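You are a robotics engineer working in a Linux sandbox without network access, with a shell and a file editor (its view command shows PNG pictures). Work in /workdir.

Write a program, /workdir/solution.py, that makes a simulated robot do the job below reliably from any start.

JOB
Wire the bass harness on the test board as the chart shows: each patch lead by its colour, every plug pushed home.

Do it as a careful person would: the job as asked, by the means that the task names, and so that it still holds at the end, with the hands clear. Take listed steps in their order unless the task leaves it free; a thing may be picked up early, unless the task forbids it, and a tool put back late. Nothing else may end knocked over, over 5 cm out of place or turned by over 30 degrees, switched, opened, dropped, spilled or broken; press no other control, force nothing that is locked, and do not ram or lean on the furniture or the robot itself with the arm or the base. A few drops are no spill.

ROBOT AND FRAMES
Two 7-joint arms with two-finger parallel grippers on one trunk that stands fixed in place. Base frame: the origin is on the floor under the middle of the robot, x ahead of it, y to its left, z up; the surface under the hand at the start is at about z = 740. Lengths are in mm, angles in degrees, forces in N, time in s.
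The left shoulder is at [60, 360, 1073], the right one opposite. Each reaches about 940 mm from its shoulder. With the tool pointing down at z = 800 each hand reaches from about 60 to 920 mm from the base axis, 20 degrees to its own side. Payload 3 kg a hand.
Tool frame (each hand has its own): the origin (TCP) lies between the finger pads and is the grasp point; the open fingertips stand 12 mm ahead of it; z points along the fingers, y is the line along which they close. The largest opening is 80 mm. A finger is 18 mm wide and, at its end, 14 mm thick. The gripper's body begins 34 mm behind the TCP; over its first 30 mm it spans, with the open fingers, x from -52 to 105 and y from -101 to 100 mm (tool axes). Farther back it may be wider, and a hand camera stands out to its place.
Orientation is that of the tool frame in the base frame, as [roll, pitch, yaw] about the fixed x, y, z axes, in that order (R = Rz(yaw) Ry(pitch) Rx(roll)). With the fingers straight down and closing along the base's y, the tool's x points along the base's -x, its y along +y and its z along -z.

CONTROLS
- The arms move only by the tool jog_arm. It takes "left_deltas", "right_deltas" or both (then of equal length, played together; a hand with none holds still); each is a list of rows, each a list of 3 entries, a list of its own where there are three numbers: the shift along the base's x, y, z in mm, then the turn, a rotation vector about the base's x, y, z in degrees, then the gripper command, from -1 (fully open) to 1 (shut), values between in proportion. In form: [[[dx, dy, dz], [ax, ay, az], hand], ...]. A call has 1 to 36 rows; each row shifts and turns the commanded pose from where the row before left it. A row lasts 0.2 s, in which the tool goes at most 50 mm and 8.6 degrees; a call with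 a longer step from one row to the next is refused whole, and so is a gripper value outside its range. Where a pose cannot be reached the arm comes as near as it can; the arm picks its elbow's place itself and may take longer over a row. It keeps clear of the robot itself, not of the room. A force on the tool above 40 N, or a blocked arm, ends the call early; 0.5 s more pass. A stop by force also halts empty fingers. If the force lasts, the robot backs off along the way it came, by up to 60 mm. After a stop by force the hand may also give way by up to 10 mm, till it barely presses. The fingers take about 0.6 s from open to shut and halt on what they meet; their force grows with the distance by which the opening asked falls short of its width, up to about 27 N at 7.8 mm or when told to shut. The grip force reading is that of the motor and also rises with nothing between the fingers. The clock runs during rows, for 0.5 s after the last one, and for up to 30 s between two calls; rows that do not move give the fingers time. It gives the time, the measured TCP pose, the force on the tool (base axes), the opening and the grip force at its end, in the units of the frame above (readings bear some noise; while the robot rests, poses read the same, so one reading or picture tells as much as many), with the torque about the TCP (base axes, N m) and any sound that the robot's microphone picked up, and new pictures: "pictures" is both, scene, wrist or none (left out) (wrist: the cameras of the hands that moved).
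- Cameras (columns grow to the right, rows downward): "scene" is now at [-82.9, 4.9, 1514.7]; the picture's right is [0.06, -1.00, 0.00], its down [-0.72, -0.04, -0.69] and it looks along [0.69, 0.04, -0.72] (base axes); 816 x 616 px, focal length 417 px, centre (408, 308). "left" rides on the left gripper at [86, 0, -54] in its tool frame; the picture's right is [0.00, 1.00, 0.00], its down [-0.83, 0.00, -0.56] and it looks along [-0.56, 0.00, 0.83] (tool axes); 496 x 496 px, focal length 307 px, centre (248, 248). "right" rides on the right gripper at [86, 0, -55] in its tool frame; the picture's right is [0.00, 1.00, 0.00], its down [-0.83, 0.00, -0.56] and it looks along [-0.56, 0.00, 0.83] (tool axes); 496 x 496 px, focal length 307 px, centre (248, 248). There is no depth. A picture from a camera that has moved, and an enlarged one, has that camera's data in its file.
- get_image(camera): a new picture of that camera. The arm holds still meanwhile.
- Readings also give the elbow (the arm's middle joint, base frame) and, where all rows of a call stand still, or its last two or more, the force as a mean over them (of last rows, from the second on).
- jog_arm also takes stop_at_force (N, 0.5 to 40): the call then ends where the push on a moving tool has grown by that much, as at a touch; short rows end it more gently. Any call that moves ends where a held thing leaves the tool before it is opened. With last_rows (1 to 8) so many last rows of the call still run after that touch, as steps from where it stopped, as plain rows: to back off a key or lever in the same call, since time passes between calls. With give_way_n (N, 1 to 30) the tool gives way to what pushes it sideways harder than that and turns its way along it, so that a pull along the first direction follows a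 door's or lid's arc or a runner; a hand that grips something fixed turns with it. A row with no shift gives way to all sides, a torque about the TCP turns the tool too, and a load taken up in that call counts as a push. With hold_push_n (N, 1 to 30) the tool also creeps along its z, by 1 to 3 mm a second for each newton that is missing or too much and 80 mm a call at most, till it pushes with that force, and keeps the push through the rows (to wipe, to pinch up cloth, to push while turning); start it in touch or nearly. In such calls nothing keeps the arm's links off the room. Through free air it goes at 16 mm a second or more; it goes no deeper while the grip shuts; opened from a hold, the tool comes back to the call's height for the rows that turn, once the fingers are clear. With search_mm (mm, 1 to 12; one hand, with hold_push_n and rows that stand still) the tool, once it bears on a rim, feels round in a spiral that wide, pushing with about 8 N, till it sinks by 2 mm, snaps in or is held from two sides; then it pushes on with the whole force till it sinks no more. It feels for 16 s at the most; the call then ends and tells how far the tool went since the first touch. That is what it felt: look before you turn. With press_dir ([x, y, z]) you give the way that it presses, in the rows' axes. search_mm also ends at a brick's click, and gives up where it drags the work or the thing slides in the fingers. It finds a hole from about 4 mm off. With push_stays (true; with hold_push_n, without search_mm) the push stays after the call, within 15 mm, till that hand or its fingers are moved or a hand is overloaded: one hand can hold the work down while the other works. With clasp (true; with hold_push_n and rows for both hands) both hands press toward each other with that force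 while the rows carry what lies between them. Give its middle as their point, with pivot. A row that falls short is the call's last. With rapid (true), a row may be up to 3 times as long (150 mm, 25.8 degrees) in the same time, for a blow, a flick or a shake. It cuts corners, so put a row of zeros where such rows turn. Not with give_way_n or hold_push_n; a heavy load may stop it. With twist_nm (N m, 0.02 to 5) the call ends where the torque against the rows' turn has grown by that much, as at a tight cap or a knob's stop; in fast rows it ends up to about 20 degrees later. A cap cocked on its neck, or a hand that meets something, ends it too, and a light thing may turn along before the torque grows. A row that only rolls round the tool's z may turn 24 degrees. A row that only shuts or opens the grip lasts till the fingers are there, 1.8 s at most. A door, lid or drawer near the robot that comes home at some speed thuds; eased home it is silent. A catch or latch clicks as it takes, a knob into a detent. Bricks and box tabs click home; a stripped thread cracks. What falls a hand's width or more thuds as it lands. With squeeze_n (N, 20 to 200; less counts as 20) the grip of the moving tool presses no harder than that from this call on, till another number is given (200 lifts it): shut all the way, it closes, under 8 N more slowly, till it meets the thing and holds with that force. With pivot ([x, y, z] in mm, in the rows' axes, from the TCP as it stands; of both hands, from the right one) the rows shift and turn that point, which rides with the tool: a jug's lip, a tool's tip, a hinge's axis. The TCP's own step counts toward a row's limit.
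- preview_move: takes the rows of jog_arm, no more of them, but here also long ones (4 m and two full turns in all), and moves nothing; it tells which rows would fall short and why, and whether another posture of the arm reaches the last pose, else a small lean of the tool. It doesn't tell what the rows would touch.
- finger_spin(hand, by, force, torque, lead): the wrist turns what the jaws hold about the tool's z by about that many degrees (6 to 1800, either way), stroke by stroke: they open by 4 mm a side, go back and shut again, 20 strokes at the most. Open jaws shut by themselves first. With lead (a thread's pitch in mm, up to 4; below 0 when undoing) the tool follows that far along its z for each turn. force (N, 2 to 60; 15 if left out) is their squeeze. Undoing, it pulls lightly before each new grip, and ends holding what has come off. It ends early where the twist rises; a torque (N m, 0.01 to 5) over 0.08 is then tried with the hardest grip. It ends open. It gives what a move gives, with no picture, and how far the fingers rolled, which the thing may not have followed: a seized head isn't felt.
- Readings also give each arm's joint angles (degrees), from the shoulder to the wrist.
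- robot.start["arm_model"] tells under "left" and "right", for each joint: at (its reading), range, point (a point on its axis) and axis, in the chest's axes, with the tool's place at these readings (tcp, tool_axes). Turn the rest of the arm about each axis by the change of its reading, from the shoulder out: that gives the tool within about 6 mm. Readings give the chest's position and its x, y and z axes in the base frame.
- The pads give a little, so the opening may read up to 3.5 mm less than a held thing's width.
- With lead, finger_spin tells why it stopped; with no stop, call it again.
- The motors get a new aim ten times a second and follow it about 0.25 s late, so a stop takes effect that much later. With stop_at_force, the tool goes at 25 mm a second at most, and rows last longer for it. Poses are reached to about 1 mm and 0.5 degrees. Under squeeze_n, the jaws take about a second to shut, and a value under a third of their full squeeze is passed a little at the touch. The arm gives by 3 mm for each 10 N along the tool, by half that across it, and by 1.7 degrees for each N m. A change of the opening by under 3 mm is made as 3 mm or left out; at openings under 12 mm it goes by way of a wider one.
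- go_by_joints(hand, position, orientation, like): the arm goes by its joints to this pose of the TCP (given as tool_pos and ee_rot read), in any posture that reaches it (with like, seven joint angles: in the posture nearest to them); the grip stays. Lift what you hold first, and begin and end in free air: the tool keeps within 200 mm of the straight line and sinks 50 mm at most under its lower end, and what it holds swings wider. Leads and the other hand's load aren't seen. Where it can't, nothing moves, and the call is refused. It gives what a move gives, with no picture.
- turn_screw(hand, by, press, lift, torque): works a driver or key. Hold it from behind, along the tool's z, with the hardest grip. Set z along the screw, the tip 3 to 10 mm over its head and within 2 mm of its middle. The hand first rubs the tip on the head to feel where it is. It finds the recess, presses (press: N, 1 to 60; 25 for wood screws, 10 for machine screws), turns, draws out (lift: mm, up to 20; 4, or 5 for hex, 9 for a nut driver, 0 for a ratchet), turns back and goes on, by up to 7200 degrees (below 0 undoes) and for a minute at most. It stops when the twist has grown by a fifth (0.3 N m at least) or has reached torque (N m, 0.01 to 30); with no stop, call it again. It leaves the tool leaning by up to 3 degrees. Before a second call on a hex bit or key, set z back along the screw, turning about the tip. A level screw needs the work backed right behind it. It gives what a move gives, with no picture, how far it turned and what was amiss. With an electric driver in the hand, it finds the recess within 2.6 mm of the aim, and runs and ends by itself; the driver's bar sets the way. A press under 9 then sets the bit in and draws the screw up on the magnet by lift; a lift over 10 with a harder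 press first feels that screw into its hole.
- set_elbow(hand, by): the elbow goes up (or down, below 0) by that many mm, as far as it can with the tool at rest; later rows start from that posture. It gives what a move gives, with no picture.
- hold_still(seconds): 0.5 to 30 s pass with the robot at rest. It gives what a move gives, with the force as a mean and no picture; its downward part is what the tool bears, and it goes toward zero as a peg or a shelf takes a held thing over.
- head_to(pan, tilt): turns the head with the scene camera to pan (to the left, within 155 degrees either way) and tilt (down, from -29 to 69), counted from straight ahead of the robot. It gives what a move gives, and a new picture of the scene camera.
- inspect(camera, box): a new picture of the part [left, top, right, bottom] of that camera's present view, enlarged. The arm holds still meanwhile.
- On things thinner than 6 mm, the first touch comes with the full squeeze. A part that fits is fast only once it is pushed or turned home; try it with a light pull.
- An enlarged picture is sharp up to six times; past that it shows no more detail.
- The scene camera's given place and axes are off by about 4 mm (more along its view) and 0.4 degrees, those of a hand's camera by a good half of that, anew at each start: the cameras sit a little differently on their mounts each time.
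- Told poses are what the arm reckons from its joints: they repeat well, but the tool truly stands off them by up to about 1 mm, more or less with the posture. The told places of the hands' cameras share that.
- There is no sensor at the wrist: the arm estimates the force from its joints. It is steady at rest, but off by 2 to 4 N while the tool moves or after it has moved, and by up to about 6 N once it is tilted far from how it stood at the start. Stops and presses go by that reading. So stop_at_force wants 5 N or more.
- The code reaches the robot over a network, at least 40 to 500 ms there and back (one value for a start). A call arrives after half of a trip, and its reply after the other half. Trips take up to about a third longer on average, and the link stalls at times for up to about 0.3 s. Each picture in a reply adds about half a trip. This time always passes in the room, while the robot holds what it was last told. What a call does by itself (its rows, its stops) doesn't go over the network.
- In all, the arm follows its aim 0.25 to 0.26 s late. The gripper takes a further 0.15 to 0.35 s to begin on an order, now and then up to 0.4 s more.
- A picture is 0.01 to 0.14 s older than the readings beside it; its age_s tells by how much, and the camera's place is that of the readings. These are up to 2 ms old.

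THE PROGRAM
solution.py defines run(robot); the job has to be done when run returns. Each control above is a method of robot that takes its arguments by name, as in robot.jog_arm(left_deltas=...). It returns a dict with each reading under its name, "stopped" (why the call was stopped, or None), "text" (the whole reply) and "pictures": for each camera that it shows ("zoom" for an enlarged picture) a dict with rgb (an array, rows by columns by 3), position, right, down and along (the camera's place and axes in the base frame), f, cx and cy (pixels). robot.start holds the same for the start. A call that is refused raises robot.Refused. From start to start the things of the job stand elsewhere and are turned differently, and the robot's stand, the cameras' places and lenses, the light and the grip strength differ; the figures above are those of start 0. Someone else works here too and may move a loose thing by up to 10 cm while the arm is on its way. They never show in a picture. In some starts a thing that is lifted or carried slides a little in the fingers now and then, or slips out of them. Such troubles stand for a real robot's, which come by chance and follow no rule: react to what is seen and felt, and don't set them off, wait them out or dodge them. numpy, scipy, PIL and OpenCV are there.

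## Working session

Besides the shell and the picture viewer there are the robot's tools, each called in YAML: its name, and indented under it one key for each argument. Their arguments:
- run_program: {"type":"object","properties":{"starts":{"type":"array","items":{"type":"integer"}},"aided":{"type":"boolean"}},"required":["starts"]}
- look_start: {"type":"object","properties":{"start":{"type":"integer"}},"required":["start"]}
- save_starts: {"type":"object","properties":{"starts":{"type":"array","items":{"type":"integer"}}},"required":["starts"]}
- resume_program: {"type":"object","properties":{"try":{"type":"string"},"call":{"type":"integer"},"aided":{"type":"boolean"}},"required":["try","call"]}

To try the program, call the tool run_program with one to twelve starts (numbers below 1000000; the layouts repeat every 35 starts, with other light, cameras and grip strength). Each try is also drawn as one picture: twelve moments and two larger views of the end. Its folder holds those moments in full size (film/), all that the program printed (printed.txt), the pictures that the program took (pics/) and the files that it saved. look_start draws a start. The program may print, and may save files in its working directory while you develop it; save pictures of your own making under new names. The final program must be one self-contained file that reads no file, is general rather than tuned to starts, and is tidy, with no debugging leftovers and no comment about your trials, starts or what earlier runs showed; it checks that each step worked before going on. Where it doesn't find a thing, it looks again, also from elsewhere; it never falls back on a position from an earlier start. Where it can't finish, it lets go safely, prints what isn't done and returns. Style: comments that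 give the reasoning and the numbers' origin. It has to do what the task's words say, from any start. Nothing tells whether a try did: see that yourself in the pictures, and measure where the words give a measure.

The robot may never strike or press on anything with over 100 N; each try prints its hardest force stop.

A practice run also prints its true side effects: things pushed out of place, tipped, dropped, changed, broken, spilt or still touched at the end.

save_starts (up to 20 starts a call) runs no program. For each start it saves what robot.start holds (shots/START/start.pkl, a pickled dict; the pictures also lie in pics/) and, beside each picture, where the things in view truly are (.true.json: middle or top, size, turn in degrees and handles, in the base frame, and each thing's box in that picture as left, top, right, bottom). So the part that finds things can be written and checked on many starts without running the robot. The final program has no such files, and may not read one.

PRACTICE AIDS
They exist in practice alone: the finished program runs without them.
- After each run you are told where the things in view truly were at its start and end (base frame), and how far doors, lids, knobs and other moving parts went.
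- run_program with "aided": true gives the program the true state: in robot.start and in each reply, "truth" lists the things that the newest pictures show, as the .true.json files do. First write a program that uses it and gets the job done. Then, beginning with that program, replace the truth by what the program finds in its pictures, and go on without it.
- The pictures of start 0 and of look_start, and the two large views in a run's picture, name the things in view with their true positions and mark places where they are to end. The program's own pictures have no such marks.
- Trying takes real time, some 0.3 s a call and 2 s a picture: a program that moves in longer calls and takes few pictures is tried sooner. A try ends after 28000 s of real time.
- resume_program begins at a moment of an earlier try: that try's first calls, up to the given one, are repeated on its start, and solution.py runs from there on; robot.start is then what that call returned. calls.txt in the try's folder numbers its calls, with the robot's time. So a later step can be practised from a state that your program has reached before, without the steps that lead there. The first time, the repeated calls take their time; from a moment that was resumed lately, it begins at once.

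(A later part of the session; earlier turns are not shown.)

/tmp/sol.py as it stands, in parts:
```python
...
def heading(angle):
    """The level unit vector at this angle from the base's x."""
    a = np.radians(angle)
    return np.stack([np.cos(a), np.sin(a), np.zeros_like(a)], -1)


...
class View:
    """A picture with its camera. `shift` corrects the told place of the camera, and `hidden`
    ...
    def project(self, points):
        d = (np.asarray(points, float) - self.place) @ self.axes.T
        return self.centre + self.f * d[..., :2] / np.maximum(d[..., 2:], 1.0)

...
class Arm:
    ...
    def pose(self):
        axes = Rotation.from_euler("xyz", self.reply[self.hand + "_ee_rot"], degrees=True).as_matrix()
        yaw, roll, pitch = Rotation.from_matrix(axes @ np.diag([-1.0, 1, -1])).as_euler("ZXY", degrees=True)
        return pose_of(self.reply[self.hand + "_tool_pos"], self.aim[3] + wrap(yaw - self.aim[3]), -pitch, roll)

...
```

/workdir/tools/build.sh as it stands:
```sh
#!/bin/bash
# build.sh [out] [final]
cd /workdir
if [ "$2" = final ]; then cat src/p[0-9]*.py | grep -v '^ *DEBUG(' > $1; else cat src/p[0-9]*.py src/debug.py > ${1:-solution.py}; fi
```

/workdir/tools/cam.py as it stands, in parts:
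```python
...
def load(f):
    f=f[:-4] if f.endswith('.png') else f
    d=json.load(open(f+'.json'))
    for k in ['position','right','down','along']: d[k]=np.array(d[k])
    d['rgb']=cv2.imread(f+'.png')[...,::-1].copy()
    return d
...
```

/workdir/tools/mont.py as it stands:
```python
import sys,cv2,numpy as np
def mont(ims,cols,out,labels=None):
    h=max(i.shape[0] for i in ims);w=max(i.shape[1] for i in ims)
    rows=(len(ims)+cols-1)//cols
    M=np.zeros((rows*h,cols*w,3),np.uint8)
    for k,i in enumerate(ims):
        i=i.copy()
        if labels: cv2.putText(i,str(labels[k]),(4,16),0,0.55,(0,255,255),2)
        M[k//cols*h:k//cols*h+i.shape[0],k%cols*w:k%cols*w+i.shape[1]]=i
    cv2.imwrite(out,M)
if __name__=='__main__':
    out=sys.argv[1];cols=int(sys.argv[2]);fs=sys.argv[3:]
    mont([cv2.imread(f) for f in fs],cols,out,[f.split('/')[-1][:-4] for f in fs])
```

```bash
cd /workdir; cat src/p6_job.py src/debug.py
```

```text
# ==== The job ===================================================================================

PITCH = 15.0        # lean of the hand that holds a plug: its body then clears the board's blocks
GRIP_BACK = 3.5     # the fingers stand this far behind the barrel's middle, to keep off the socket
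PLUG_OPEN = 23.0    # opening that fits between plugs 36 mm apart
PLUG_U = -96.0      # where plugs are laid out: room for the hand to turn, the loop still on the table


def box_round(points, margin):
    low, high = np.min(points, 0) - margin, np.max(points, 0) + margin
    return low[0], high[0], low[1], high[1]


def footprint(pose, opening, along=FINGER_HALF + 1.5):
    """Points on the table that the fingers sweep as they shut."""
    across = opening / 2 + FINGER_THICK + 1
    a, b = (x.reshape(-1, 1) for x in np.meshgrid(np.arange(-along, along + 0.1, 1.5), np.arange(-across, across, 1.5)))
    return on_tool(pose, [0, 0, FINGER_END - 3]) + a * heading(pose[3]) + b * heading(pose[3] + 90)


class Job:
    def __init__(self, robot):
        self.robot = robot
        self.arms = [Arm(robot, hand) for hand in HANDS]
        self.board = self.chart = self.wiring = None
        self.scene_error = np.zeros(3)          # of the head camera, from the board seen by both kinds
        self.leads = {}                         # colour: the lead as last seen
        self.laid = set()                       # colours that lie ready before their sockets
        self.seated = set()                     # sockets with their plug home
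        self.sockets = {}                       # (hand, socket): its place as that hand measured it

    # ---- getting about ---------------------------------------------------------------------

    def room(self, pose, opening):
        """How far the hand stays from the board and the chart, and its body from the table."""
        body = on_tool(pose, BODY_POINTS)
        fingers = clearance(on_tool(pose, finger_points(opening)), self.board, self.chart).min()
        return min(fingers + 3, clearance(body, self.board, self.chart).min(), body[:, 2].min() - TABLE - 8)

    def travel(self, arm, pose, **options):
        """Up, over and down, no higher than it takes to clear everything; the other arm is parked."""
        for other in self.arms:
            if other is not arm:
                self.park(other)
        self.fly(arm, pose, **options)

    def fly(self, arm, pose, lowest=TABLE + 85, **options):
        for height in np.arange(lowest, TABLE + 400, 45):
            a, b = (raised(end, max(height - end[2], 0)) for end in (arm.aim, pose))
            if self.chart is None or all(self.room(a + share * (b - a), arm.opening) > 10 for share in np.linspace(0, 1, 14)):
                break
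        arm.go(a, b, pose, **options)

    def park(self, arm):
        if abs(arm.aim - arm.home).max() > 3:
            self.fly(arm, arm.home)

    def viewpoint(self, target, height, turn=0.0, arms=None):
        """An arm and a pose from which its camera looks down on the target from this height, as
        steeply as the reach allows, with the target clear of the fingers."""
        choices = []
        for arm, slant, yaw in itertools.product(arms or self.arms, (5, 15, 25, 35, 45), (0, -30, 30, -60, 60)):
            pose = pose_of([0, 0, 0], turn + yaw, slant - 26)
            camera = [*target[:2], TABLE + height] - height * np.tan(np.radians(slant)) * heading(pose[3])
            pose[:3] = camera - on_tool(pose, [86, 0, -54])
            slack = arm.slack(pose)
            if slack > 35 and self.room(pose, 80) > 45:
                choices.append((slant + abs(yaw) / 4 - slack / 60, len(choices), arm, pose))
        if not choices:
            raise Failed("no hand can look there")
        return min(choices)[2:]

    def covers(self):
        """What hides the table from a camera, or would be taken for a loose plug."""
        return [chart_corners(self.chart)] + [
            self.board.to_base(corners(-39, 0, SOCKET_V[k] - 8, SOCKET_V[k] + 8, SOCKET_UP - 7, SOCKET_UP + 7))
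            for k in self.seated]

    def top_view(self, view, box, z=TABLE + 4):
        return TopView(view, box, z, block_corners(self.board))

    # ---- first look ------------------------------------------------------------------------

    def scene(self, points=None, hidden=()):
        """The head camera's picture, or an enlarged part of it that holds these points."""
        if points is None:
            self.whole = View(self.robot.get_image(camera="scene")["pictures"]["scene"], self.scene_error)
            return self.whole
        picture = self.robot.inspect(camera="scene", box=zoom_box(self.whole, points))["pictures"]["zoom"]
        return View(picture, self.scene_error, hidden)

    def prepare(self):
        for arm in self.arms:
            self.park(arm)
        for pan, tilt in ((None, None), (0, 44), (-12, 40), (12, 48)):
            if pan is not None:
                self.robot.head_to(pan=pan, tilt=tilt)
            self.scene()
            self.board = find_board(self.scene(corners(520, 820, -440, 380, TABLE, TABLE + 80)))
            chart = self.board and find_chart(self.whole, self.board)
            if chart:
                view = self.scene(chart_corners(chart))
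                self.chart = find_chart(view, self.board, chart) or chart
                self.wiring = read_chart(view, self.chart)
            if self.wiring:
                break
        else:
            raise Failed("the board or its chart can't be made out")
        seen = self.board
        for arm in self.arms:
            self.calibrate(arm)
        # The hands measure the board's two ends; that also tells how far the head camera errs.
        left, right = self.measure_socket(self.arms[0], 0, 18), self.measure_socket(self.arms[1], 7, 18)
        row, middle = left - right, (left + right) / 2
        self.board = Frame(middle[0], middle[1], np.degrees(np.arctan2(-row[0], row[1])))
        self.scene_error = self.board.to_base([0, 0, 0]) - seen.to_base([0, 0, 0])

    def calibrate(self, arm):
        """Looks at the fingertips against the bare table."""
        arm.opening = 50.0
        for v in (70, -20, 150):
            self.travel(arm, pose_of(self.board.to_base([-190, arm.side * v, 85]), 0, -15), rest=2)
            view = arm.zoom(on_tool(arm.pose(), corners(-9, 9, -42, 42, -10, 14)))
            arm.camera_error = camera_error(view, arm.pose(), arm.width())
            if arm.camera_error is not None:
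                if arm.side > 0:
                    self.measure_socket(arm, 0, 18)
                return
        raise Failed(f"the {arm.hand} hand's camera doesn't show its fingertips")

    def measure_socket(self, arm, socket, spread=6.0):
        """A socket's place as seen from nearly the pose in which this hand will push the plug
        in, so that the arm's own errors drop out. The ring's size gives its distance."""
        for back, up in ((55, 14), (80, 35)):
            if (arm.hand, socket) not in self.sockets:
                guess = socket_place(self.board, socket)
                arm.opening = 44.0
                self.travel(arm, pose_of(guess - back * heading(self.board.yaw) + [0, 0, up], self.board.yaw, PITCH), rest=2)
                view = arm.zoom(guess + corners(0, 0, -spread - 9, spread + 9, -spread - 9, spread + 9))
                ring = find_ring(view, self.board, guess, spread)
                if ring:
                    self.sockets[arm.hand, socket] = view.place + (ring[0] - view.place) * RING_R / ring[1]
        if (arm.hand, socket) not in self.sockets:
            raise Failed(f"socket {socket + 1} doesn't show")
        return self.sockets[arm.hand, socket]

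    def survey(self):
        """Where all leads lie, by the head camera, one half of the table at a time."""
        for arm in self.arms:
            self.park(arm)
        self.chart = find_chart(self.scene(), self.board) or self.chart
        self.leads = {colour: Lead() for colour in COLOURS}
        self.clutter = {colour: np.zeros((0, 3)) for colour in COLOURS}
        for side in (1, -1):
            area = self.board.to_base(corners(-290, 300, -130 * side, 630 * side, 0, 0))
            top = self.top_view(self.scene(area, self.covers()), box_round(area, 0))
            for colour in COLOURS:
                lead = top.lead(colour)
                self.leads[colour] = max(self.leads[colour], lead, key=lambda l: (len(l.plugs), len(l.cord)))
                self.clutter[colour] = np.vstack([self.clutter[colour], lead.points()])

    def open_sockets(self, colour):
        return [socket for socket in self.wiring[colour] if socket not in self.seated]

    # ---- laying a lead out -----------------------------------------------------------------

    def examine(self, colour, attempt):
        """The lead in space, from three pictures taken above it. Where the head camera didn't
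        find it, it is sought behind the board, which hides that part of the table."""
        lead = self.leads[colour]
        if lead.plugs:
            # Part of the cord may be hidden; it then most likely runs on behind the plugs.
            points = np.vstack([lead.points()] + [plug.at(np.array([-60.0, -130])) for plug in lead.plugs])
            targets = [(points.min(0) + points.max(0)) / 2]
        else:
            targets = [self.board.to_base([u, v, 0]) for u, v in
                       ((70, 230), (70, -230), (70, 0), (-110, 170), (-110, -170), (0, 430), (0, -430))]
        for target in targets:
            try:
                arm, pose = self.viewpoint(target, 330, (0, 1, -1)[attempt % 3] * -50 * np.sign(target[1]))
            except Failed:
                continue
            arm.opening = 80.0
            self.travel(arm, pose, rest=2)
            box = box_round([target], 230)
            top = self.top_view(arm.look(self.covers()), box)
            if top.plugs(colour):
                more = []
                for shift in ((-30, 50), (-30, -50)):
                    arm.go(moved(pose, shift[0] * heading(pose[3]) + shift[1] * heading(pose[3] + 90)), rest=2)
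                    more.append(self.top_view(arm.look(self.covers()), box))
                self.leads[colour] = top.lead(colour, more)
                return top
        raise Failed(f"the {colour} lead is nowhere to be seen")

    def lead_on_top(self, colour, top):
        """Another loose lead that lies across this one and would be dragged along, or None."""
        lead = top.lead(colour)
        for other in COLOURS:
            if other != colour and len(self.open_sockets(other)) == 2:
                other_lead = top.lead(other)
                if top.lying_on(colour, lead, other, other_lead) > top.lying_on(other, other_lead, colour, lead):
                    return other
        return None

    def plan_pinch(self, colour, top, ideal):
        """The best way to pinch the cord about `ideal` mm from a plug: with the fingers across
        it, only this cord between them, and the hand clear of the board and the chart."""
        lead, others, choices = self.leads[colour], top.others(colour), []
        own = lead.points()
        for k in np.flatnonzero(lead.run > 25)[::2]:
            point, course = lead.cord[k], lead.course(k)
            along = np.degrees(np.arctan2(course[1], course[0]))
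            for askew, pitch, opening in itertools.product((0, -22, 22), (0, -18, 18, -32, 32), (22.0, 13.0)):
                cost = (abs(lead.run[k] - ideal) + abs(askew) / 2 + abs(pitch) / 2 + (22 - opening)
                        + 60 * course[2] ** 2)
                choices += [(cost, k, wrap(along + askew + flip), pitch, opening, flip) for flip in (0, 180)]
        best = (np.inf, None)
        for cost, k, yaw, pitch, opening, flip in sorted(choices):
            if cost >= best[0]:
                break
            # The fingertips go 6 mm past the cord, or till they touch what it lies on.
            point = lead.cord[k]
            pose = pose_of(point, yaw, pitch)
            pose[:3] -= (FINGER_END - 3) * tool_axes(*pose[3:])[:, 2]
            on_base = clearance(point - [0, 0, 7], self.board, self.chart) < 4
            floor = TABLE + (BASE[4] if on_base and point[2] > TABLE + BASE[4] - 2 else 0)
            pose[2] = max(point[2] - 6, floor) + tip_drop(pitch)
            arm = max(self.arms, key=lambda arm: arm.slack(pose))
            if arm.slack(pose) < 0:
                continue
            spot = footprint(pose, opening)
            cost += 4 * (top.value(others, spot) > 0.45).sum() + abs(wrap(yaw)) / 40
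            foreign = own[np.linalg.norm(own - point, axis=1) > 13]
            cost += 40 * (spatial.cKDTree(spot).query(foreign)[0].min() < 2)
            if cost >= best[0]:
                continue
            room = min(self.room(raised(pose, up), opening) for up in (3.5, 30, 60, 100))
            cost += 2 * max(14 - room, 0)
            if room > 6 and cost < best[0]:
                best = (cost, (arm, pose, opening, k, flip))
        if best[1] is None:
            raise Failed(f"the {colour} lead's cord can't be reached")
        return best[1]

    def pinch(self, colour, arm, pose, opening, k):
        """Takes the cord, after a last look from just above, as it may have been moved."""
        lead = self.leads[colour]
        arm.opening = opening
        self.travel(arm, raised(pose, 32), rest=2)
        piece = lead.cord[np.linalg.norm(lead.cord - lead.cord[k], axis=1) < 9]
        view = arm.look()
        if view.sees(piece).all():
            top = TopView(view, box_round(piece, 50), lead.cord[k, 2])
            shifts = np.arange(-7, 7.1, 0.5)[:, None] * heading(pose[3] + 90)
            found = top.value(top.maps[colour], piece + shifts[:, None]).mean(1)
            found = np.convolve(found, np.ones(5) / 5, "same")
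            if found.max() < 0.25:
                raise Failed(f"the {colour} cord isn't where it was")
            pose = moved(pose, shifts[(found - 0.01 * np.linalg.norm(shifts, axis=1)).argmax()])
        self.touch_down(arm, pose)
        arm.grip(0.0)
        # The pads give, so the 4 mm cord reads about 2 mm; empty fingers read 0.
        if not 0.7 < arm.width() < 7:
            raise Failed(f"the fingers missed the {colour} cord")

    def touch_down(self, arm, pose):
        """Lowers the open fingers to the pose, or to a light touch on what is under them."""
        arm.go(raised(pose, 9), step=14)
        if arm.move(raised(pose, -1.5), step=1.6, stop_at_force=6) and arm.pose()[2] > pose[2] + 3:
            raise Failed("the fingers came down on something")

    def wanted_slot(self, colour):
        """The v at which a lead is best laid out: near its sockets, but beside the loops that
        the leads before it will make, and beside those of them that have yet to be laid out."""
        places, taken = np.arange(-480.0, 481, 5), []
        for each in COLOURS:
            ends = [SOCKET_V[socket] for socket in self.wiring[each]]
            cost = abs(places - np.mean(ends)) + sum(1e3 * (abs(places - v) < half) for v, half in taken)
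            if each == colour:
                return places[cost.argmin()]
            taken.append((np.mean(ends), np.ptp(ends) / 2 + 85))
            if self.open_sockets(each):
                taken.append((places[cost.argmin()], 115))

    def plan_laying(self, colour, arm, yaws, leg):
        """The poses that lay a hanging lead down on a free strip of table. The hand sinks and
        draws back at once, so the plugs tip over with their pins toward the board."""
        open_sockets = self.open_sockets(colour)
        half = 35 if len(open_sockets) == 2 else 0              # hanging plugs are 70 mm apart
        others = self.board.to_local(np.vstack([self.clutter[other] for other in COLOURS if other != colour]))
        for other in COLOURS:
            if other != colour and not self.open_sockets(other):
                ends = [SOCKET_V[socket] for socket in self.wiring[other]]
                others = np.vstack([others, lattice(-170, -40, min(ends), max(ends), 0, 0, 15)])
        others = spatial.cKDTree(np.vstack([others[:, :2], [[1e4, 1e4]]]))
        want = self.wanted_slot(colour)
        if not half:
            want = (want + SOCKET_V[open_sockets[0]]) / 2
            anchor = SOCKET_V[next(socket for socket in self.wiring[colour] if socket in self.seated)]
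        high, choices = leg + 40, []
        # Pins touch first, 11 mm ahead of where the barrels will lie. A long leg needs the
        # deeper table beside the board.
        for u, v in itertools.product((PLUG_U, PLUG_U + 25, 0.0, 60.0), np.arange(-480.0, 481, 5)):
            if (u > -50 and abs(v) < BASE[3] + 75) or u - leg < TABLE_FRONT - 35:
                continue
            if not half and np.hypot(u - leg + 37, v - anchor) > CORD_LONG - leg - 50:
                continue
            strip = lattice(u - min(leg, 120), u + 25, v - half, v + half, 0, 0, 12)[:, :2]
            crowd = max(38 - others.query(strip)[0].min(), 0)
            choices.append((abs(v - want) + abs(u - PLUG_U) + 9 * crowd, u, v))
        for _, u, v in sorted(choices):
            for lean, yaw in itertools.product((0, 15, 30), yaws):
                # A leaning hand reaches farther across; it comes upright as it sinks.
                pitch = lean * (-arm.side * np.sin(np.radians(yaw)) + np.cos(np.radians(yaw)))
                poses = [pose_of(self.board.to_base([u + 11 - back * high, v, max(up * high, 25)]), yaw, pitch * up)
                         for back, up in ((0, 1), (0.12, 0.83), (0.32, 0.64), (0.57, 0.38), (0.86, 0.1))]
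                if all(arm.slack(pose) > 0 and self.room(pose, 24) > 10 for pose in poses):
                    return poses
        raise Failed(f"there is no room to lay the {colour} lead down")

    def lay_out(self, colour, attempt, waiting=()):
        """Lifts a lead by its cord and lays it down ready for plugging. If one plug is home
        already, only the loose end is lifted."""
        self.survey()
        top = self.examine(colour, attempt)
        both = len(self.open_sockets(colour)) == 2
        upper = self.lead_on_top(colour, top) if both else None
        if upper and upper not in waiting and attempt < 4:
            self.lay_out(upper, attempt, (*waiting, colour))
            self.survey()
            top = self.examine(colour, attempt)
        lead = self.leads[colour]
        middle = min(lead.run.max(initial=0), CORD_LONG / 2) if len(lead.plugs) == 2 else CORD_LONG / 2
        arm, pose, opening, k, flip = self.plan_pinch(colour, top, middle if both else 55.0)
        # The loop is laid with its top across the way it is drawn, a loose end along it.
        leg = CORD_LONG - min(lead.run[k], CORD_LONG / 2) if both else lead.run[k]
        yaws = self.board.yaw + (np.array([90, -90]) if both else np.array([flip, flip - 360]))
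        path = self.plan_laying(colour, arm, sorted(yaws, key=lambda yaw: abs(yaw - pose[3])), leg)
        DEBUG(self, "pinch", colour, arm.hand, pose, opening, lead.run[k], lead.run.max(), path[0], top=top, lead=lead, k=k)
        self.laid.discard(colour)
        self.pinch(colour, arm, pose, opening, k)

        # Straight up, so that the plugs clear the board; then before the board, and along it.
        u, v, _ = self.board.to_local(pose[:3])
        near_board = u > -60 and abs(v) < BASE[3] + 70
        up = pose.copy()
        up[2] = path[0][2] + (95 if near_board else 40)
        back = pose_of(self.board.to_base([np.clip(u, -170, -110), v, up[2] - TABLE]), pose[3])
        if not both:
            up[2] = back[2] = path[0][2] + 25
        arm.go(raised(arm.aim, 25), step=10, rest=0)
        arm.go(up, back, raised(path[0], 40 if both else 25), step=28, rest=4)
        if arm.width() < 0.7:
            raise Failed(f"the {colour} lead slipped out of the fingers")
        arm.go(*path, step=18)
        arm.grip(22.0)
        arm.go(raised(arm.aim, 60), step=20, rest=0)
        ahead = path[-1][:3] + leg * heading(self.board.yaw)
        self.leads[colour] = Lead([Plug(ahead, self.board.yaw, 1.0)])
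        self.laid.add(colour)

    # ---- plugging in -----------------------------------------------------------------------

    def grip_pose(self, plug):
        return pose_of([*plug.at(-GRIP_BACK)[:2], TABLE + tip_drop(PITCH)], plug.yaw, PITCH)

    def choose_plug(self, colour, socket):
        """Looks down on the loose plugs and picks one for this socket, with the arm for it;
        None if they don't lie fit to be taken."""
        target = np.mean([plug.place for plug in self.leads[colour].plugs], 0)
        at_socket = pose_of(socket_place(self.board, socket), self.board.yaw, PITCH)
        arms = [max(self.arms, key=lambda arm: min(arm.slack(at_socket), arm.slack(pose_of(target, 0, PITCH)) - 20))]
        for height in (200, 330):
            arm, pose = self.viewpoint(target, height, arms=arms)
            arm.opening = 80.0
            self.travel(arm, pose, rest=2)
            top = self.top_view(arm.look(self.covers()), box_round([target], 0.75 * height), TABLE + BARREL_R)
            plugs = top.plugs(colour)
            if len(plugs) >= len(self.open_sockets(colour)):
                break
        # The left plug goes to the left socket, which comes first, so the cord doesn't cross itself.
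        plugs = sorted(plugs, key=lambda plug: -self.board.to_local(plug.place)[1])
        for plug in plugs:
            pose = self.grip_pose(plug)
            arm = max(self.arms, key=lambda arm: min(arm.slack(at_socket), arm.slack(pose)) + 30 * (arm in arms))
            crowd = (top.value(top.others(colour), footprint(pose, PLUG_OPEN, 20)) > 0.55).sum()
            twin = any(np.linalg.norm(other.at(np.arange(-60.0, 26, 4))[:, None] - footprint(pose, PLUG_OPEN), axis=-1).min() < 5
                       for other in plugs if other is not plug)
            room = min(self.room(raised(pose, up), PLUG_OPEN) for up in (0, 35, 70))
            DEBUG(self, "plug", colour, self.board.to_local(plug.place), plug.yaw, plug.score, crowd, twin, room, arm.slack(pose))
            if room > 6 and arm.slack(pose) > 0 and crowd < 8 and not twin:
                self.leads[colour] = Lead([other for other in plugs if other is not plug] or [plug])
                return arm, plug
        return None

    def take_plug(self, colour, arm, plug):
        """Grips a plug by its barrel, after a last look from just above."""
        pose = self.grip_pose(plug)
        arm.opening = PLUG_OPEN
        self.travel(arm, raised(pose, 42), rest=2)
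        top = TopView(arm.look(), box_round([plug.place], 70), TABLE + BARREL_R)
        line = plug.at(np.arange(-10.0, 11, 4))
        shifts = np.arange(-9, 9.1, 0.5)[:, None] * heading(plug.yaw + 90)
        found = np.convolve(top.value(top.maps[colour], line + shifts[:, None]).mean(1), np.ones(15) / 15, "same")
        DEBUG(self, "hover", found.max(), shifts[found.argmax()], top=top)
        if found.max() < 0.25 or np.linalg.norm(shifts[found.argmax()]) > 4:
            raise Failed(f"the {colour} plug isn't where it was")
        self.touch_down(arm, pose)
        arm.grip(0.0)
        if not 9.0 < arm.width() < 12.0:
            raise Failed(f"the fingers missed the {colour} plug")
        now = arm.pose()
        return np.array([(plug.place - now[:3]) @ heading(now[3]), now[2] - TABLE - BARREL_R, 0.0])

    def plug_in(self, colour, socket):
        choice = self.choose_plug(colour, socket)
        if choice is None:
            self.laid.discard(colour)
            return
        arm, plug = choice
        hole = self.measure_socket(arm, socket)
        held = self.take_plug(colour, arm, plug)
        forward = heading(self.board.yaw)
        DEBUG(self, "held", held, arm.width(), arm=arm, colour=colour, name="table")

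        def pose_at(depth):
            return pose_of(hole + (depth - PIN[colour] - BARREL_HALF - held[0]) * forward + [0, 0, held[1]], self.board.yaw, PITCH)

        arm.go(raised(arm.aim, 15), step=8, rest=0)
        front = pose_at(-22)
        arm.go(pose_of([*arm.aim[:2], front[2] + 22], arm.aim[3], PITCH), raised(front, 22), front, pose_at(-6), step=22)
        arm.settle(pose_at(-6))
        DEBUG(self, "front", arm.pose() - pose_at(-6), arm.width(), arm=arm, colour=colour, name="front")
        aim = arm.aim.copy()
        stop = arm.move(moved(aim, 10 * forward), step=1.2, stop_at_force=6)
        DEBUG(self, "enter", stop, arm.pose() - pose_at(0), arm.force())
        stop = arm.move(moved(aim, (6 + PIN[colour] + 3.5) * forward), step=1.0, stop_at_force=20)
        snap = arm.heard("snap")
        DEBUG(self, "push", stop, snap, arm.pose() - pose_at(PIN[colour]), arm.force(), arm=arm, colour=colour, name="in")
        arm.move(pose_at(PIN[colour]))
        arm.grip(19.0)
        arm.go(moved(arm.aim, [0, 0, 40] - 6 * forward), step=14, rest=0)
        if not snap:
            raise Failed(f"the {colour} plug didn't go home")
        self.seated.add(socket)

    def let_go(self, arm):
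        arm.grip(max(arm.opening, 20.0))
        arm.move(raised(arm.aim, 40), step=14)

    def wire(self, colour):
        for attempt in range(7):
            if not self.open_sockets(colour):
                return
            try:
                if colour not in self.laid:
                    self.lay_out(colour, attempt)
                while colour in self.laid and self.open_sockets(colour):
                    self.plug_in(colour, self.open_sockets(colour)[0])
            except Failed as trouble:
                print(f"Trying again: {trouble}.")
                for arm in self.arms:
                    if abs(arm.aim - arm.home).max() > 3:
                        self.let_go(arm)


def run(robot):
    job = Job(robot)
    job.prepare()
    for colour in COLOURS:
        job.wire(colour)
    for arm in job.arms:
        job.park(arm)
    job.scene()
    print("seated", sorted(job.seated))


import pickle as _pk
_N=[0]
def DEBUG(job,*a,**k):
    f=lambda x:(np.round(x,1).tolist() if isinstance(x,(np.ndarray,float,np.floating)) else (x[:60] if isinstance(x,str) else x))
    _N[0]+=1
    with open('log.txt','a') as o: print(_N[0],'t%d'%max(m.reply['t'] for m in job.arms),*[f(x) for x in a],file=o)
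    if 'top' in k:
        top=k['top'];im=top.view.sample(top.grid)[...,::-1];im=im*(110/np.median(im[top.valid]));im[~top.valid]*=.4
        im=np.ascontiguousarray(np.clip(im,0,255).astype(np.uint8)[::-1,::-1]);o=top.grid[-1,-1];cam=top.view.place
        def px(p):
            p=cam+(p-cam)*(o[2]-cam[2])/(p[2]-cam[2]);return (int(round(o[1]-p[1])),int(round(o[0]-p[0])))
        if 'lead' in k:
            L=k['lead']
            for p in L.cord: cv2.circle(im,px(p),0,(255,0,255) if p[2]<TABLE+7 else (0,255,255),-1)
            for g in L.gaps: cv2.circle(im,px(g),5,(0,255,255),1)
            for p in L.plugs: cv2.arrowedLine(im,px(p.at(14.)),px(p.at(44.)),(0,255,255),1,tipLength=.3)
            if 'k' in k:
                for p in footprint(a[3],a[4])[::3]: cv2.circle(im,px(p),0,(0,0,0),-1)
        cv2.imwrite('d%03d_%s.png'%(_N[0],a[0]),im)
    if 'name' in k:
        m=k['arm'];v=m.zoom(on_tool(m.pose(),corners(-22,26,-10,10,-2,14)))
        _pk.dump(dict(rgb=v.rgb.astype(np.uint8),position=v.place,right=v.axes[0],down=v.axes[1],along=v.axes[2],f=v.f,cx=v.centre[0]+.5,cy=v.centre[1]+.5,pose=m.pose(),width=m.width(),colour=k['colour'],args=a),open('h%03d_%s.pkl'%(_N[0],k['name']),'wb'))
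```

```bash
cd /workdir; cat runs/017_start2/log.txt; cat runs/017_start2/printed.txt; ls runs/017_start2/film | head -20; ls runs/017_start2/pics | wc -l
```

```text
1 t43 pinch red left [569.3, 321.4, 752.0, 85.0, 0.0, 0.0] 22.0 164.1 164.1 [607.0, 20.2, 955.9, -89.8, 0.0, 0.0]
2 t79 plug red [-105.2, 159.5, 5.5] -2.0 1.1 0 False 25.7 206.7
3 t82 hover 1.2 [-0.0, -0.5, -0.0]
4 t88 held [3.4, 9.0, 0.0] 10.4
5 t92 front [-0.3, -0.3, -0.2, -0.0, 0.3, 0.2] 10.0
6 t95 enter None [2.7, 0.2, -1.5, 0.0, 0.1, 0.3] [-1.2, -1.1, -1.0]
7 t97 push None True [0.4, -0.3, -1.0, 0.0, 0.0, 0.3] [-7.9, -0.1, 0.3]
8 t111 plug red [-109.2, 90.0, 5.5] -50.0 1.1 5 False 24.7 48.4
9 t118 hover 1.1 [0.0, 0.0, 0.0]
10 t124 held [3.0, 8.9, 0.0] 10.4
11 t131 front [0.4, 0.0, 0.0, 0.1, 0.1, 0.1] 10.4
12 t134 enter stopped in row 10 (right hand): the force on the tool change [2.4, 0.4, -0.2, 0.1, 0.1, 0.1] [-3.7, -0.2, -1.5]
13 t137 push None True [0.1, 0.4, -0.1, -0.1, -0.6, -0.4] [-14.6, -1.7, 1.9]
14 t157 pinch white right [523.8, -323.9, 752.0, 59.1, 0.0, 0.0] 22.0 167.6 167.6 [607.5, -149.8, 952.4, 90.2, 0.0, 0.0]
15 t187 plug white [-97.7, 2.0, 5.5] 2.0 1.1 0 False 25.7 232.5
16 t193 hover 1.6 [0.0, -1.0, -0.0]
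17 t199 held [3.1, 8.9, 0.0] 10.4
18 t205 front [0.1, 0.2, -0.0, -0.1, 0.1, 0.0] 10.0
19 t207 enter None [3.4, 0.3, -0.3, -0.1, 0.1, 0.0] [-5.7, -0.1, 1.0]
20 t211 push None True [0.1, 0.3, -0.0, -0.0, -0.1, -0.2] [-13.6, -3.1, 0.5]
21 t219 plug white [-95.5, -57.2, 5.5] -54.0 1.1 0 False 7.3 73.6
22 t225 hover 1.0 [-1.6, -1.2, -0.0]
23 t232 held [3.1, 8.8, 0.0] 10.0
24 t238 front [0.2, 0.1, 0.3, 0.3, -0.1, 0.1] 10.0
25 t241 enter stopped in row 9 (right hand): the force on the tool changed [2.2, 0.1, 0.0, 0.3, -0.1, 0.1] [-2.5, -0.4, -2.9]
26 t245 push None True [-0.0, 0.5, -0.3, -0.3, 0.2, -0.6] [-17.1, -4.8, 2.7]
27 t265 pinch blue left [470.7, 150.8, 752.0, 10.9, 0.0, 0.0] 22.0 143.6 166.1 [632.6, -189.7, 976.4, -89.8, 15.0, 0.0]
28 t301 plug blue [-123.5, -118.8, 5.5] 8.0 1.0 0 True 25.7 296.7
29 t301 plug blue [-89.9, -127.0, 5.5] -22.0 1.1 0 True 25.7 197.4
30 t316 pinch blue right [472.4, -169.4, 752.0, -26.2, 0.0, 0.0] 22.0 136.5 169.4 [632.6, -189.7, 983.5, 90.2, 0.0, 0.0]
31 t348 plug blue [-140.7, -30.1, 5.5] -10.0 1.0 0 False 25.7 199.0
32 t353 hover 1.0 [-0.1, -0.5, -0.0]
33 t359 held [5.0, 9.0, 0.0] 10.4
34 t366 front [0.2, -0.1, 0.3, -0.2, 0.3, 0.1] 10.0
35 t368 enter None [4.1, 0.5, 0.0, -0.2, 0.2, 0.1] [-2.4, 0.5, 0.2]
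36 t372 push None True [1.8, 0.3, -0.1, -0.1, 0.0, 0.1] [-9.7, 0.1, -0.1]
37 t380 plug blue [-41.7, -71.1, 5.5] 2.0 1.1 0 False 13.6 208.9
38 t385 hover 1.1 [0.0, -0.5, -0.0]
39 t391 held [1.9, 8.7, 0.0] 10.4
40 t395 front [1.3, 0.2, -0.3, 0.2, 0.1, 0.1] 10.4
41 t398 enter stopped in row 10 (right hand): the force on the tool change [3.2, -0.2, -0.5, 0.2, 0.1, 0.1] [-2.9, 0.1, -1.6]
42 t401 push None True [0.0, 0.0, -0.3, 0.1, -0.3, 0.0] [-14.0, -0.1, 1.6]
43 t420 pinch green right [584.8, -518.4, 752.0, -82.4, 0.0, 0.0] 22.0 165.7 165.7 [608.0, -329.8, 954.3, -89.8, -0.0, 0.0]
44 t451 plug green [-101.1, -212.6, 5.5] -18.0 1.1 0 False 25.7 241.7
45 t458 hover 1.0 [0.2, 0.5, 0.0]
46 t464 held [2.4, 8.7, 0.0] 10.0
47 t471 front [-0.2, 0.6, -0.6, -0.0, 0.0, -0.2] 10.0
48 t474 enter None [3.4, 0.2, 0.2, 0.0, -0.1, 0.3] [-3.8, 0.3, -0.3]
49 t478 push None True [0.1, 0.3, 0.0, 0.0, -0.3, 0.3] [-14.0, 0.7, -0.1]
50 t486 plug green [-99.1, -261.2, 5.5] -64.0 1.1 0 False 3.5 105.1
51 t499 pinch green right [606.5, -173.3, 772.0, 14.2, 0.0, 0.0] 22.0 55.4 168.9 [608.0, -329.8, 835.4, 0.2, 0.0, 0.0]
52 t530 pinch green right [550.5, -315.7, 752.0, -45.4, 0.0, 0.0] 22.0 54.9 169.7 [608.0, -329.8, 834.9, 0.2, 0.0, 0.0]
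53 t553 plug green [-87.2, -87.1, 5.5] 14.0 1.1 89 False 25.7 256.1
54 t553 plug green [-91.0, -222.3, 5.5] -10.0 1.1 0 False 25.7 275.0
55 t557 hover 0.9 [0.1, 0.5, 0.0]
56 t563 held [4.1, 11.5, 0.0] 10.0
57 t570 front [0.3, 0.4, 0.1, 0.2, -0.1, -0.3] 10.0
58 t573 enter None [3.1, 0.1, 0.9, 0.3, -0.1, -0.3] [-4.6, -0.6, 0.2]
59 t575 push stopped in row 11 (right hand): the force on the tool change False [-6.2, 0.0, 1.2, 0.3, -0.2, -0.2] [-4.5, 0.5, 1.1]
60 t587 plug green [-89.6, -81.9, 5.5] 10.0 1.1 0 False 25.7 256.6
61 t590 hover 1.1 [0.1, -0.5, -0.0]
62 t596 held [3.7, 8.8, 0.0] 10.0
63 t608 plug green [-8.0, -210.7, 5.5] 0.0 1.1 41 False 0.0 200.6
64 t608 plug green [-34.2, -243.8, 5.5] -24.0 1.1 49 True 0.0 222.7
65 t621 pinch green right [596.4, -341.8, 774.0, -0.7, 0.0, 0.0] 22.0 56.3 169.8 [608.0, -329.8, 836.3, 0.2, 0.0, 0.0]
66 t643 plug green [-3.5, -217.8, 5.5] 0.0 1.0 23 False 0.0 196.7
67 t643 plug green [-95.6, -274.3, 5.5] -70.0 1.1 0 False 0.0 91.2
68 t656 pinch green right [560.8, -373.0, 756.0, 51.3, 0.0, 0.0] 22.0 54.9 146.1 [608.0, -309.8, 834.9, 0.2, 0.0, 0.0]
69 t681 plug green [-48.6, -209.2, 5.5] 20.0 1.1 0 False 10.5 237.6
70 t685 hover 1.0 [-0.0, 0.0, 0.0]
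71 t691 held [4.6, 8.9, 0.0] 10.4
72 t697 front [-0.4, -0.0, -0.2, 0.2, -0.1, 0.0] 10.4
73 t700 enter None [3.3, -0.3, 0.1, 0.2, -0.1, 0.0] [-3.9, -1.0, -0.2]
74 t703 push None True [0.6, -0.4, -0.8, 0.2, -0.4, -0.1] [-9.4, -2.6, -0.6]
Trying again: the right arm was stopped: stopped in row 4 (right hand): the force on the tool passed its limit at 53 N (the readings are from after the stop); the commanded pose is now the measured one.
Trying again: the green plug didn't go home.
Trying again: the right arm was stopped: stopped in row 13 (right hand): the force on the tool passed its limit at 44 N (the readings are from after the stop); the commanded pose is now the measured one.
seated [0, 1, 2, 3, 4, 5, 6, 7]
00_0s.png
01_32s.png
02_79s.png
03_118s.png
04_164s.png
05_237s.png
06_306s.png
07_410s.png
08_520s.png
09_608s.png
10_647s.png
11_712s.png
264
```

View /workdir/runs/017_start2/film.png

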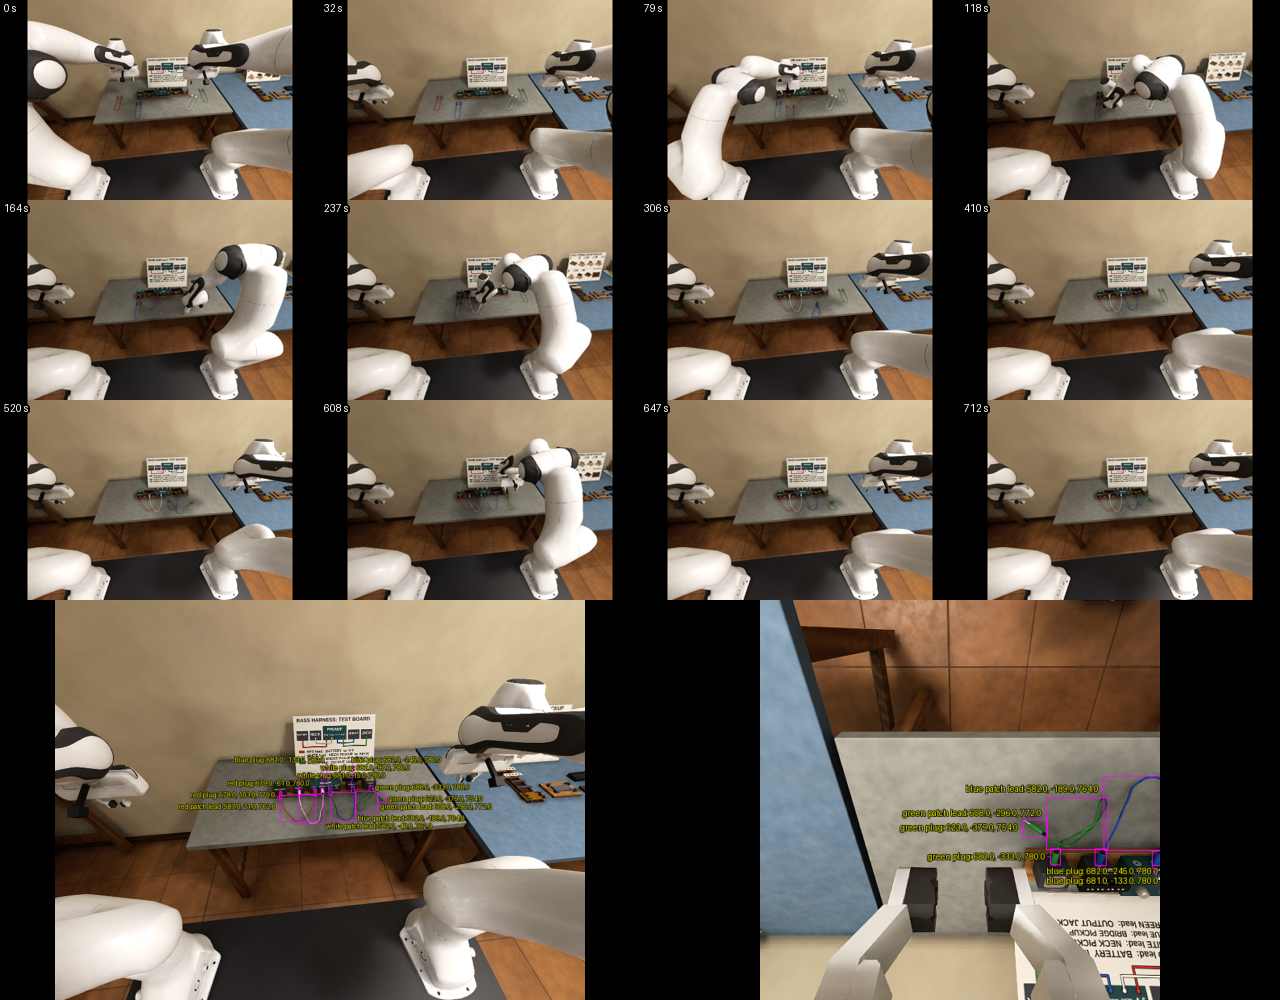

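```bash
cd /workdir; python3 tools/mont.py v/a.png 3 runs/017_start2/d043_pinch.png runs/017_start2/d051_pinch.png runs/017_start2/d052_pinch.png runs/017_start2/d065_pinch.png runs/017_start2/d068_pinch.png runs/017_start2/d030_pinch.png; grep -n -i "stop" runs/017_start2/calls.txt | cut -c1-250 | tail -20; head -5 runs/017_start2/calls.txt | cut -c1-300
```

```text
1 3.4 s jog_arm
2 5.9 s jog_arm
3 6.0 s get_image
4 6.2 s inspect
5 8.3 s inspect
```

View /workdir/v/a.png

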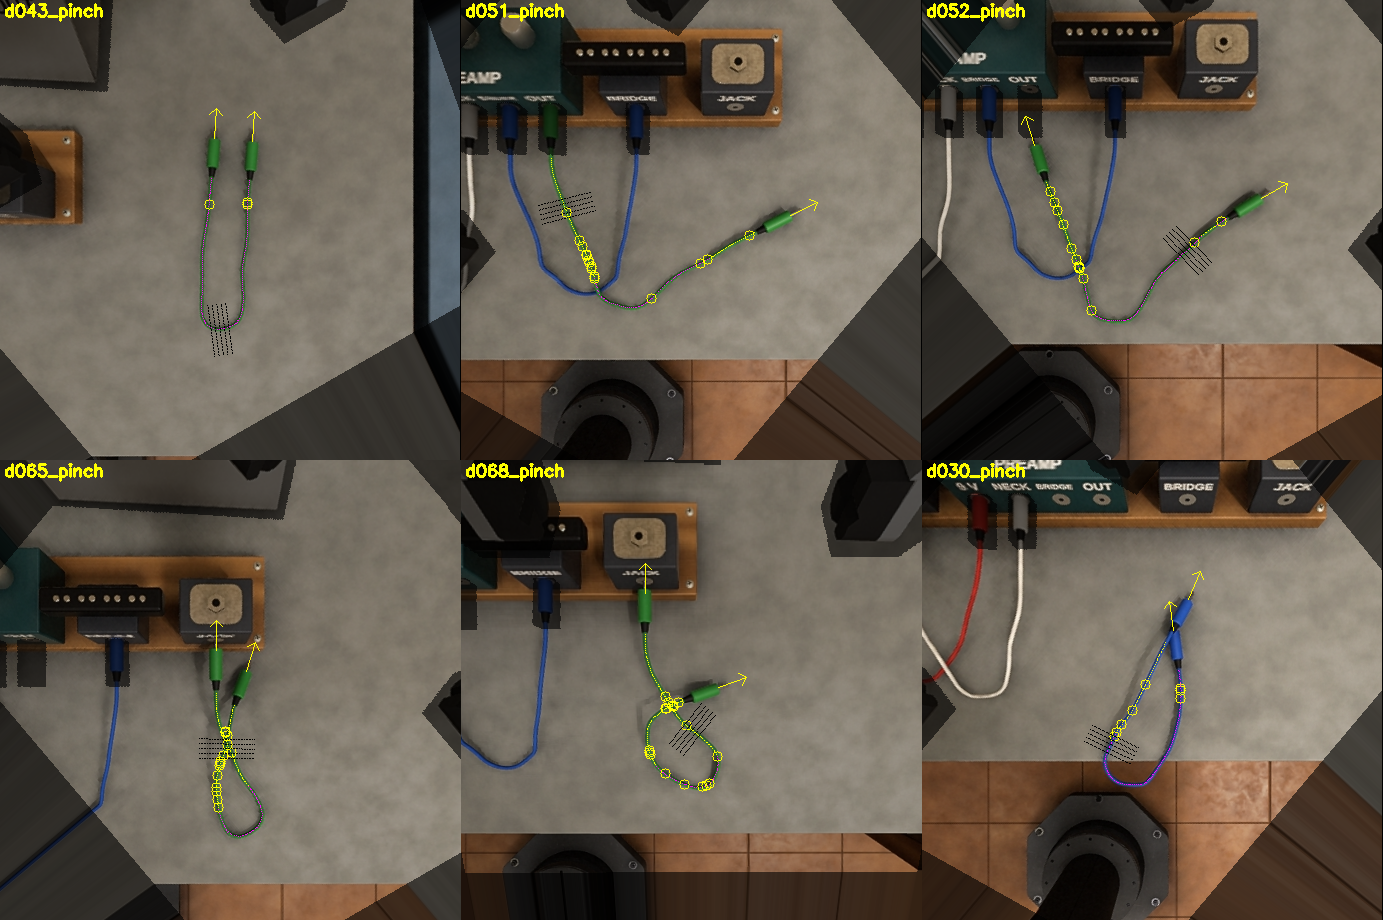

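```bash
cd /workdir; cat > /tmp/hh.py <<'E'
import pickle,glob,sys,numpy as np,cv2
sys.path.insert(0,'tools')
from mont import mont
fs=sorted(glob.glob('runs/017_start2/h*.pkl'))
sel=[f for f in fs if any(k in f for k in ('h004','h005','h007','h017','h018','h020','h033','h034','h036','h056','h057','h059'))]
ims=[];lab=[]
for f in sel:
    d=pickle.load(open(f,'rb'));ims.append(cv2.resize(d['rgb'][...,::-1],(400,400)));lab.append(f.split('/')[-1]);print(f,d['rgb'].shape,d['f'],d['pose'].round(1),d['width'])
mont(ims,3,'v/a.png',lab)
E
python3 /tmp/hh.py
```

```text
runs/017_start2/h004_table.pkl (496, 496, 3) 1001.3 [ 5.833e+02  4.380e+01  7.545e+02 -2.100e+00  1.510e+01 -1.000e-01] 10.4
runs/017_start2/h005_front.pkl (496, 496, 3) 1001.3 [6.586e+02 1.024e+02 7.893e+02 2.000e-01 1.530e+01 2.000e-01] 10.0
runs/017_start2/h007_in.pkl (496, 496, 3) 1001.3 [6.748e+02 1.025e+02 7.885e+02 2.000e-01 1.500e+01 3.000e-01] 10.0
runs/017_start2/h017_table.pkl (496, 496, 3) 1001.3 [ 5.917e+02 -1.137e+02  7.544e+02  2.200e+00  1.520e+01  1.000e-01] 10.4
runs/017_start2/h018_front.pkl (496, 496, 3) 1001.3 [6.559e+02 1.630e+01 7.889e+02 1.000e-01 1.510e+01 0.000e+00] 10.0
runs/017_start2/h020_in.pkl (496, 496, 3) 1001.3 [ 6.759e+02  1.650e+01  7.889e+02  1.000e-01  1.490e+01 -2.000e-01] 10.0
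runs/017_start2/h033_table.pkl (496, 496, 3) 1001.3 [ 5.468e+02 -1.446e+02  7.545e+02 -9.800e+00  1.500e+01  3.000e-01] 10.4
runs/017_start2/h034_front.pkl (496, 496, 3) 1001.3 [ 6.548e+02 -1.324e+02  7.890e+02 -1.000e-01  1.530e+01  1.000e-01] 10.0
runs/017_start2/h036_in.pkl (496, 496, 3) 1001.3 [ 6.764e+02 -1.319e+02  7.886e+02  0.000e+00  1.500e+01  1.000e-01] 10.0
runs/017_start2/h056_table.pkl (496, 496, 3) 1001.3 [ 5.981e+02 -3.356e+02  7.570e+02 -1.010e+01  1.550e+01 -1.000e-01] 10.0
runs/017_start2/h057_front.pkl (496, 496, 3) 1001.3 [ 6.552e+02 -3.316e+02  7.919e+02  3.000e-01  1.490e+01 -3.000e-01] 10.0
runs/017_start2/h059_in.pkl (496, 496, 3) 1001.3 [ 6.687e+02 -3.319e+02  7.930e+02  4.000e-01  1.480e+01 -2.000e-01] 10.0
```

View /workdir/v/a.png

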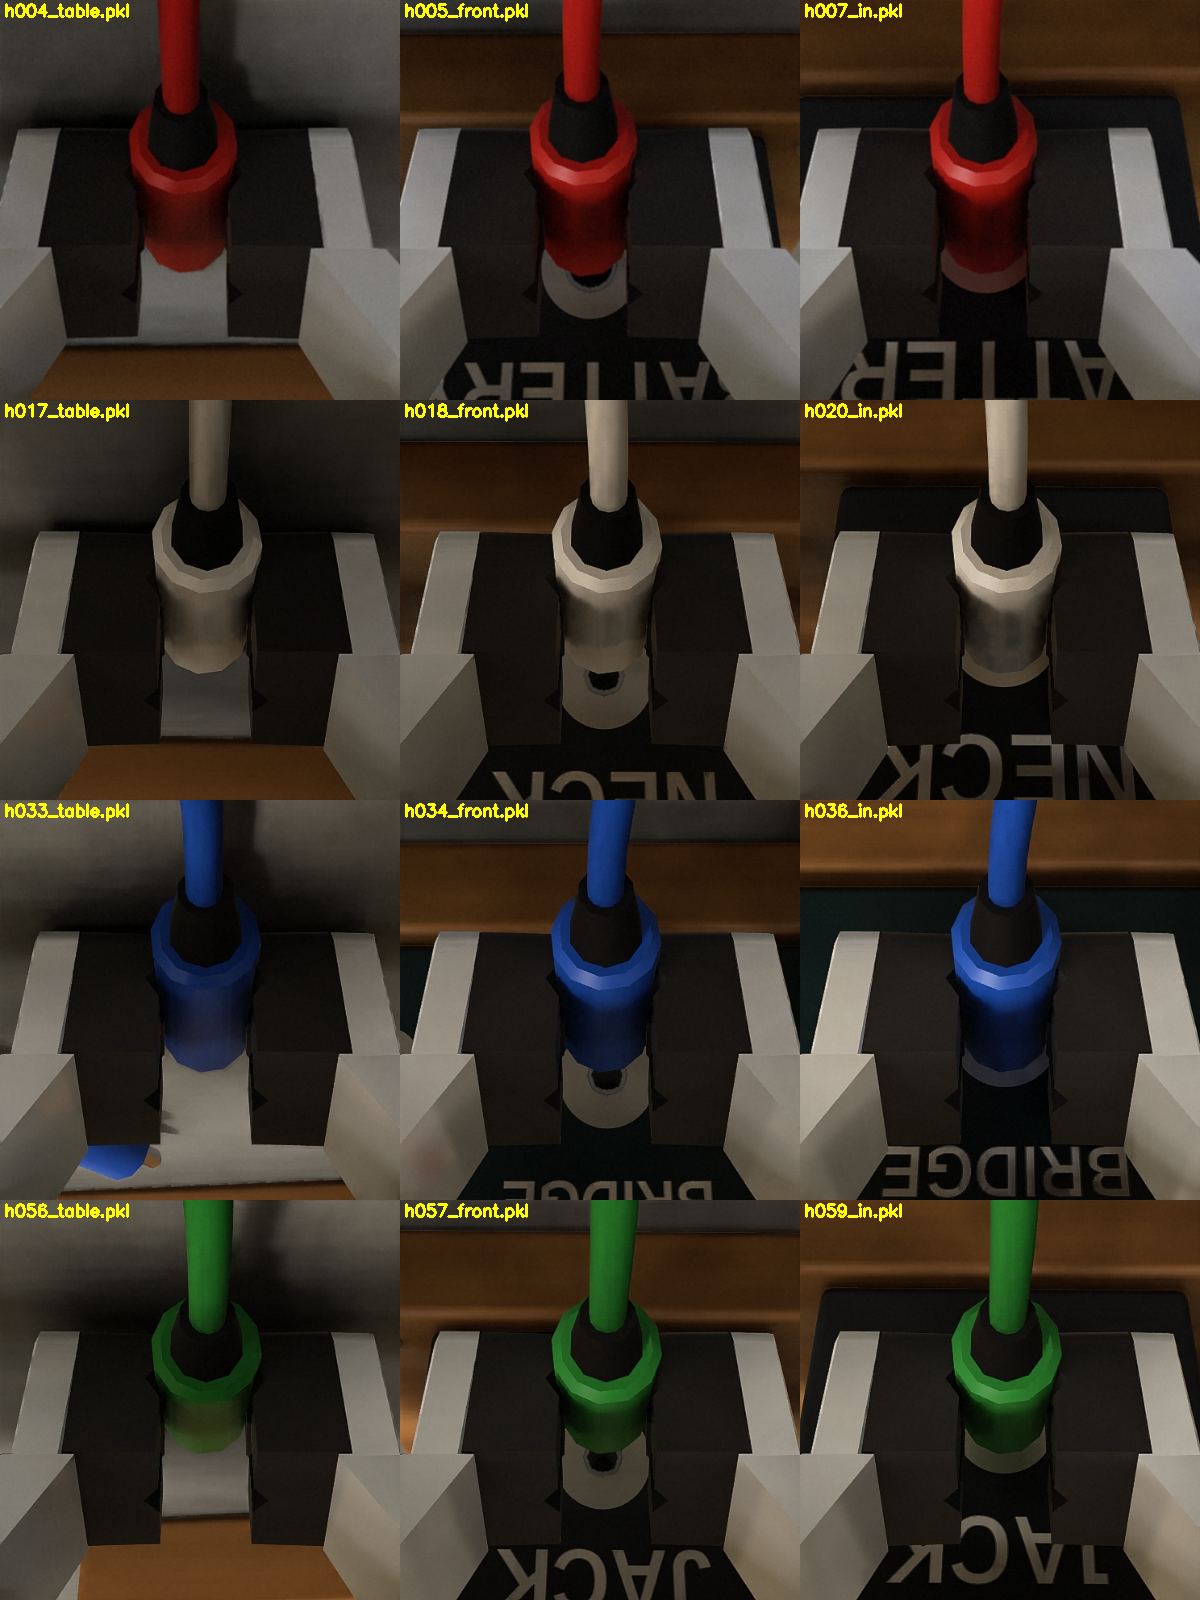

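```bash
cd /workdir; tools/build.sh /tmp/sol.py; cat > /tmp/hh.py <<'E'
import pickle,glob,sys,numpy as np,cv2
sys.path.insert(0,'tools');sys.path.insert(0,'/tmp')
from mont import mont
from sol import *
fs=sorted(glob.glob('runs/017_start2/h*table.pkl'))
sel=[f for f in fs if any(k in f for k in ('h004','h017','h033','h046'))]
ims=[];lab=[]
for f in sel:
    d=pickle.load(open(f,'rb'));v=View(d);pose=d['pose'];held=d['args'][1]
    fw=heading(pose[3]);lf=heading(pose[3]+90)
    c=pose[:3]+held[0]*fw-[0,0,held[1]]
    S=3
    im=cv2.resize(np.clip(d['rgb'][...,::-1]*1.6,0,255).astype(np.uint8),None,fx=S,fy=S,interpolation=cv2.INTER_CUBIC)
    t=np.radians(np.arange(0,360,6))[:,None]
    for s,r in ((-14,5.5),(14,5.5),(-14,3.6),(-23,2.6)):
        for p in v.project(c+s*fw+r*(np.cos(t)*lf+np.sin(t)*[0,0,1])):
            cv2.circle(im,tuple(np.rint((p+.5)*S-.5).astype(int)),1,(0,255,255),-1)
    ims.append(im[200:1150,450:1050]);lab.append(f.split('/')[-1])
mont(ims,4,'v/a.png',lab)
E
python3 /tmp/hh.py
```

```text
(no output)
```

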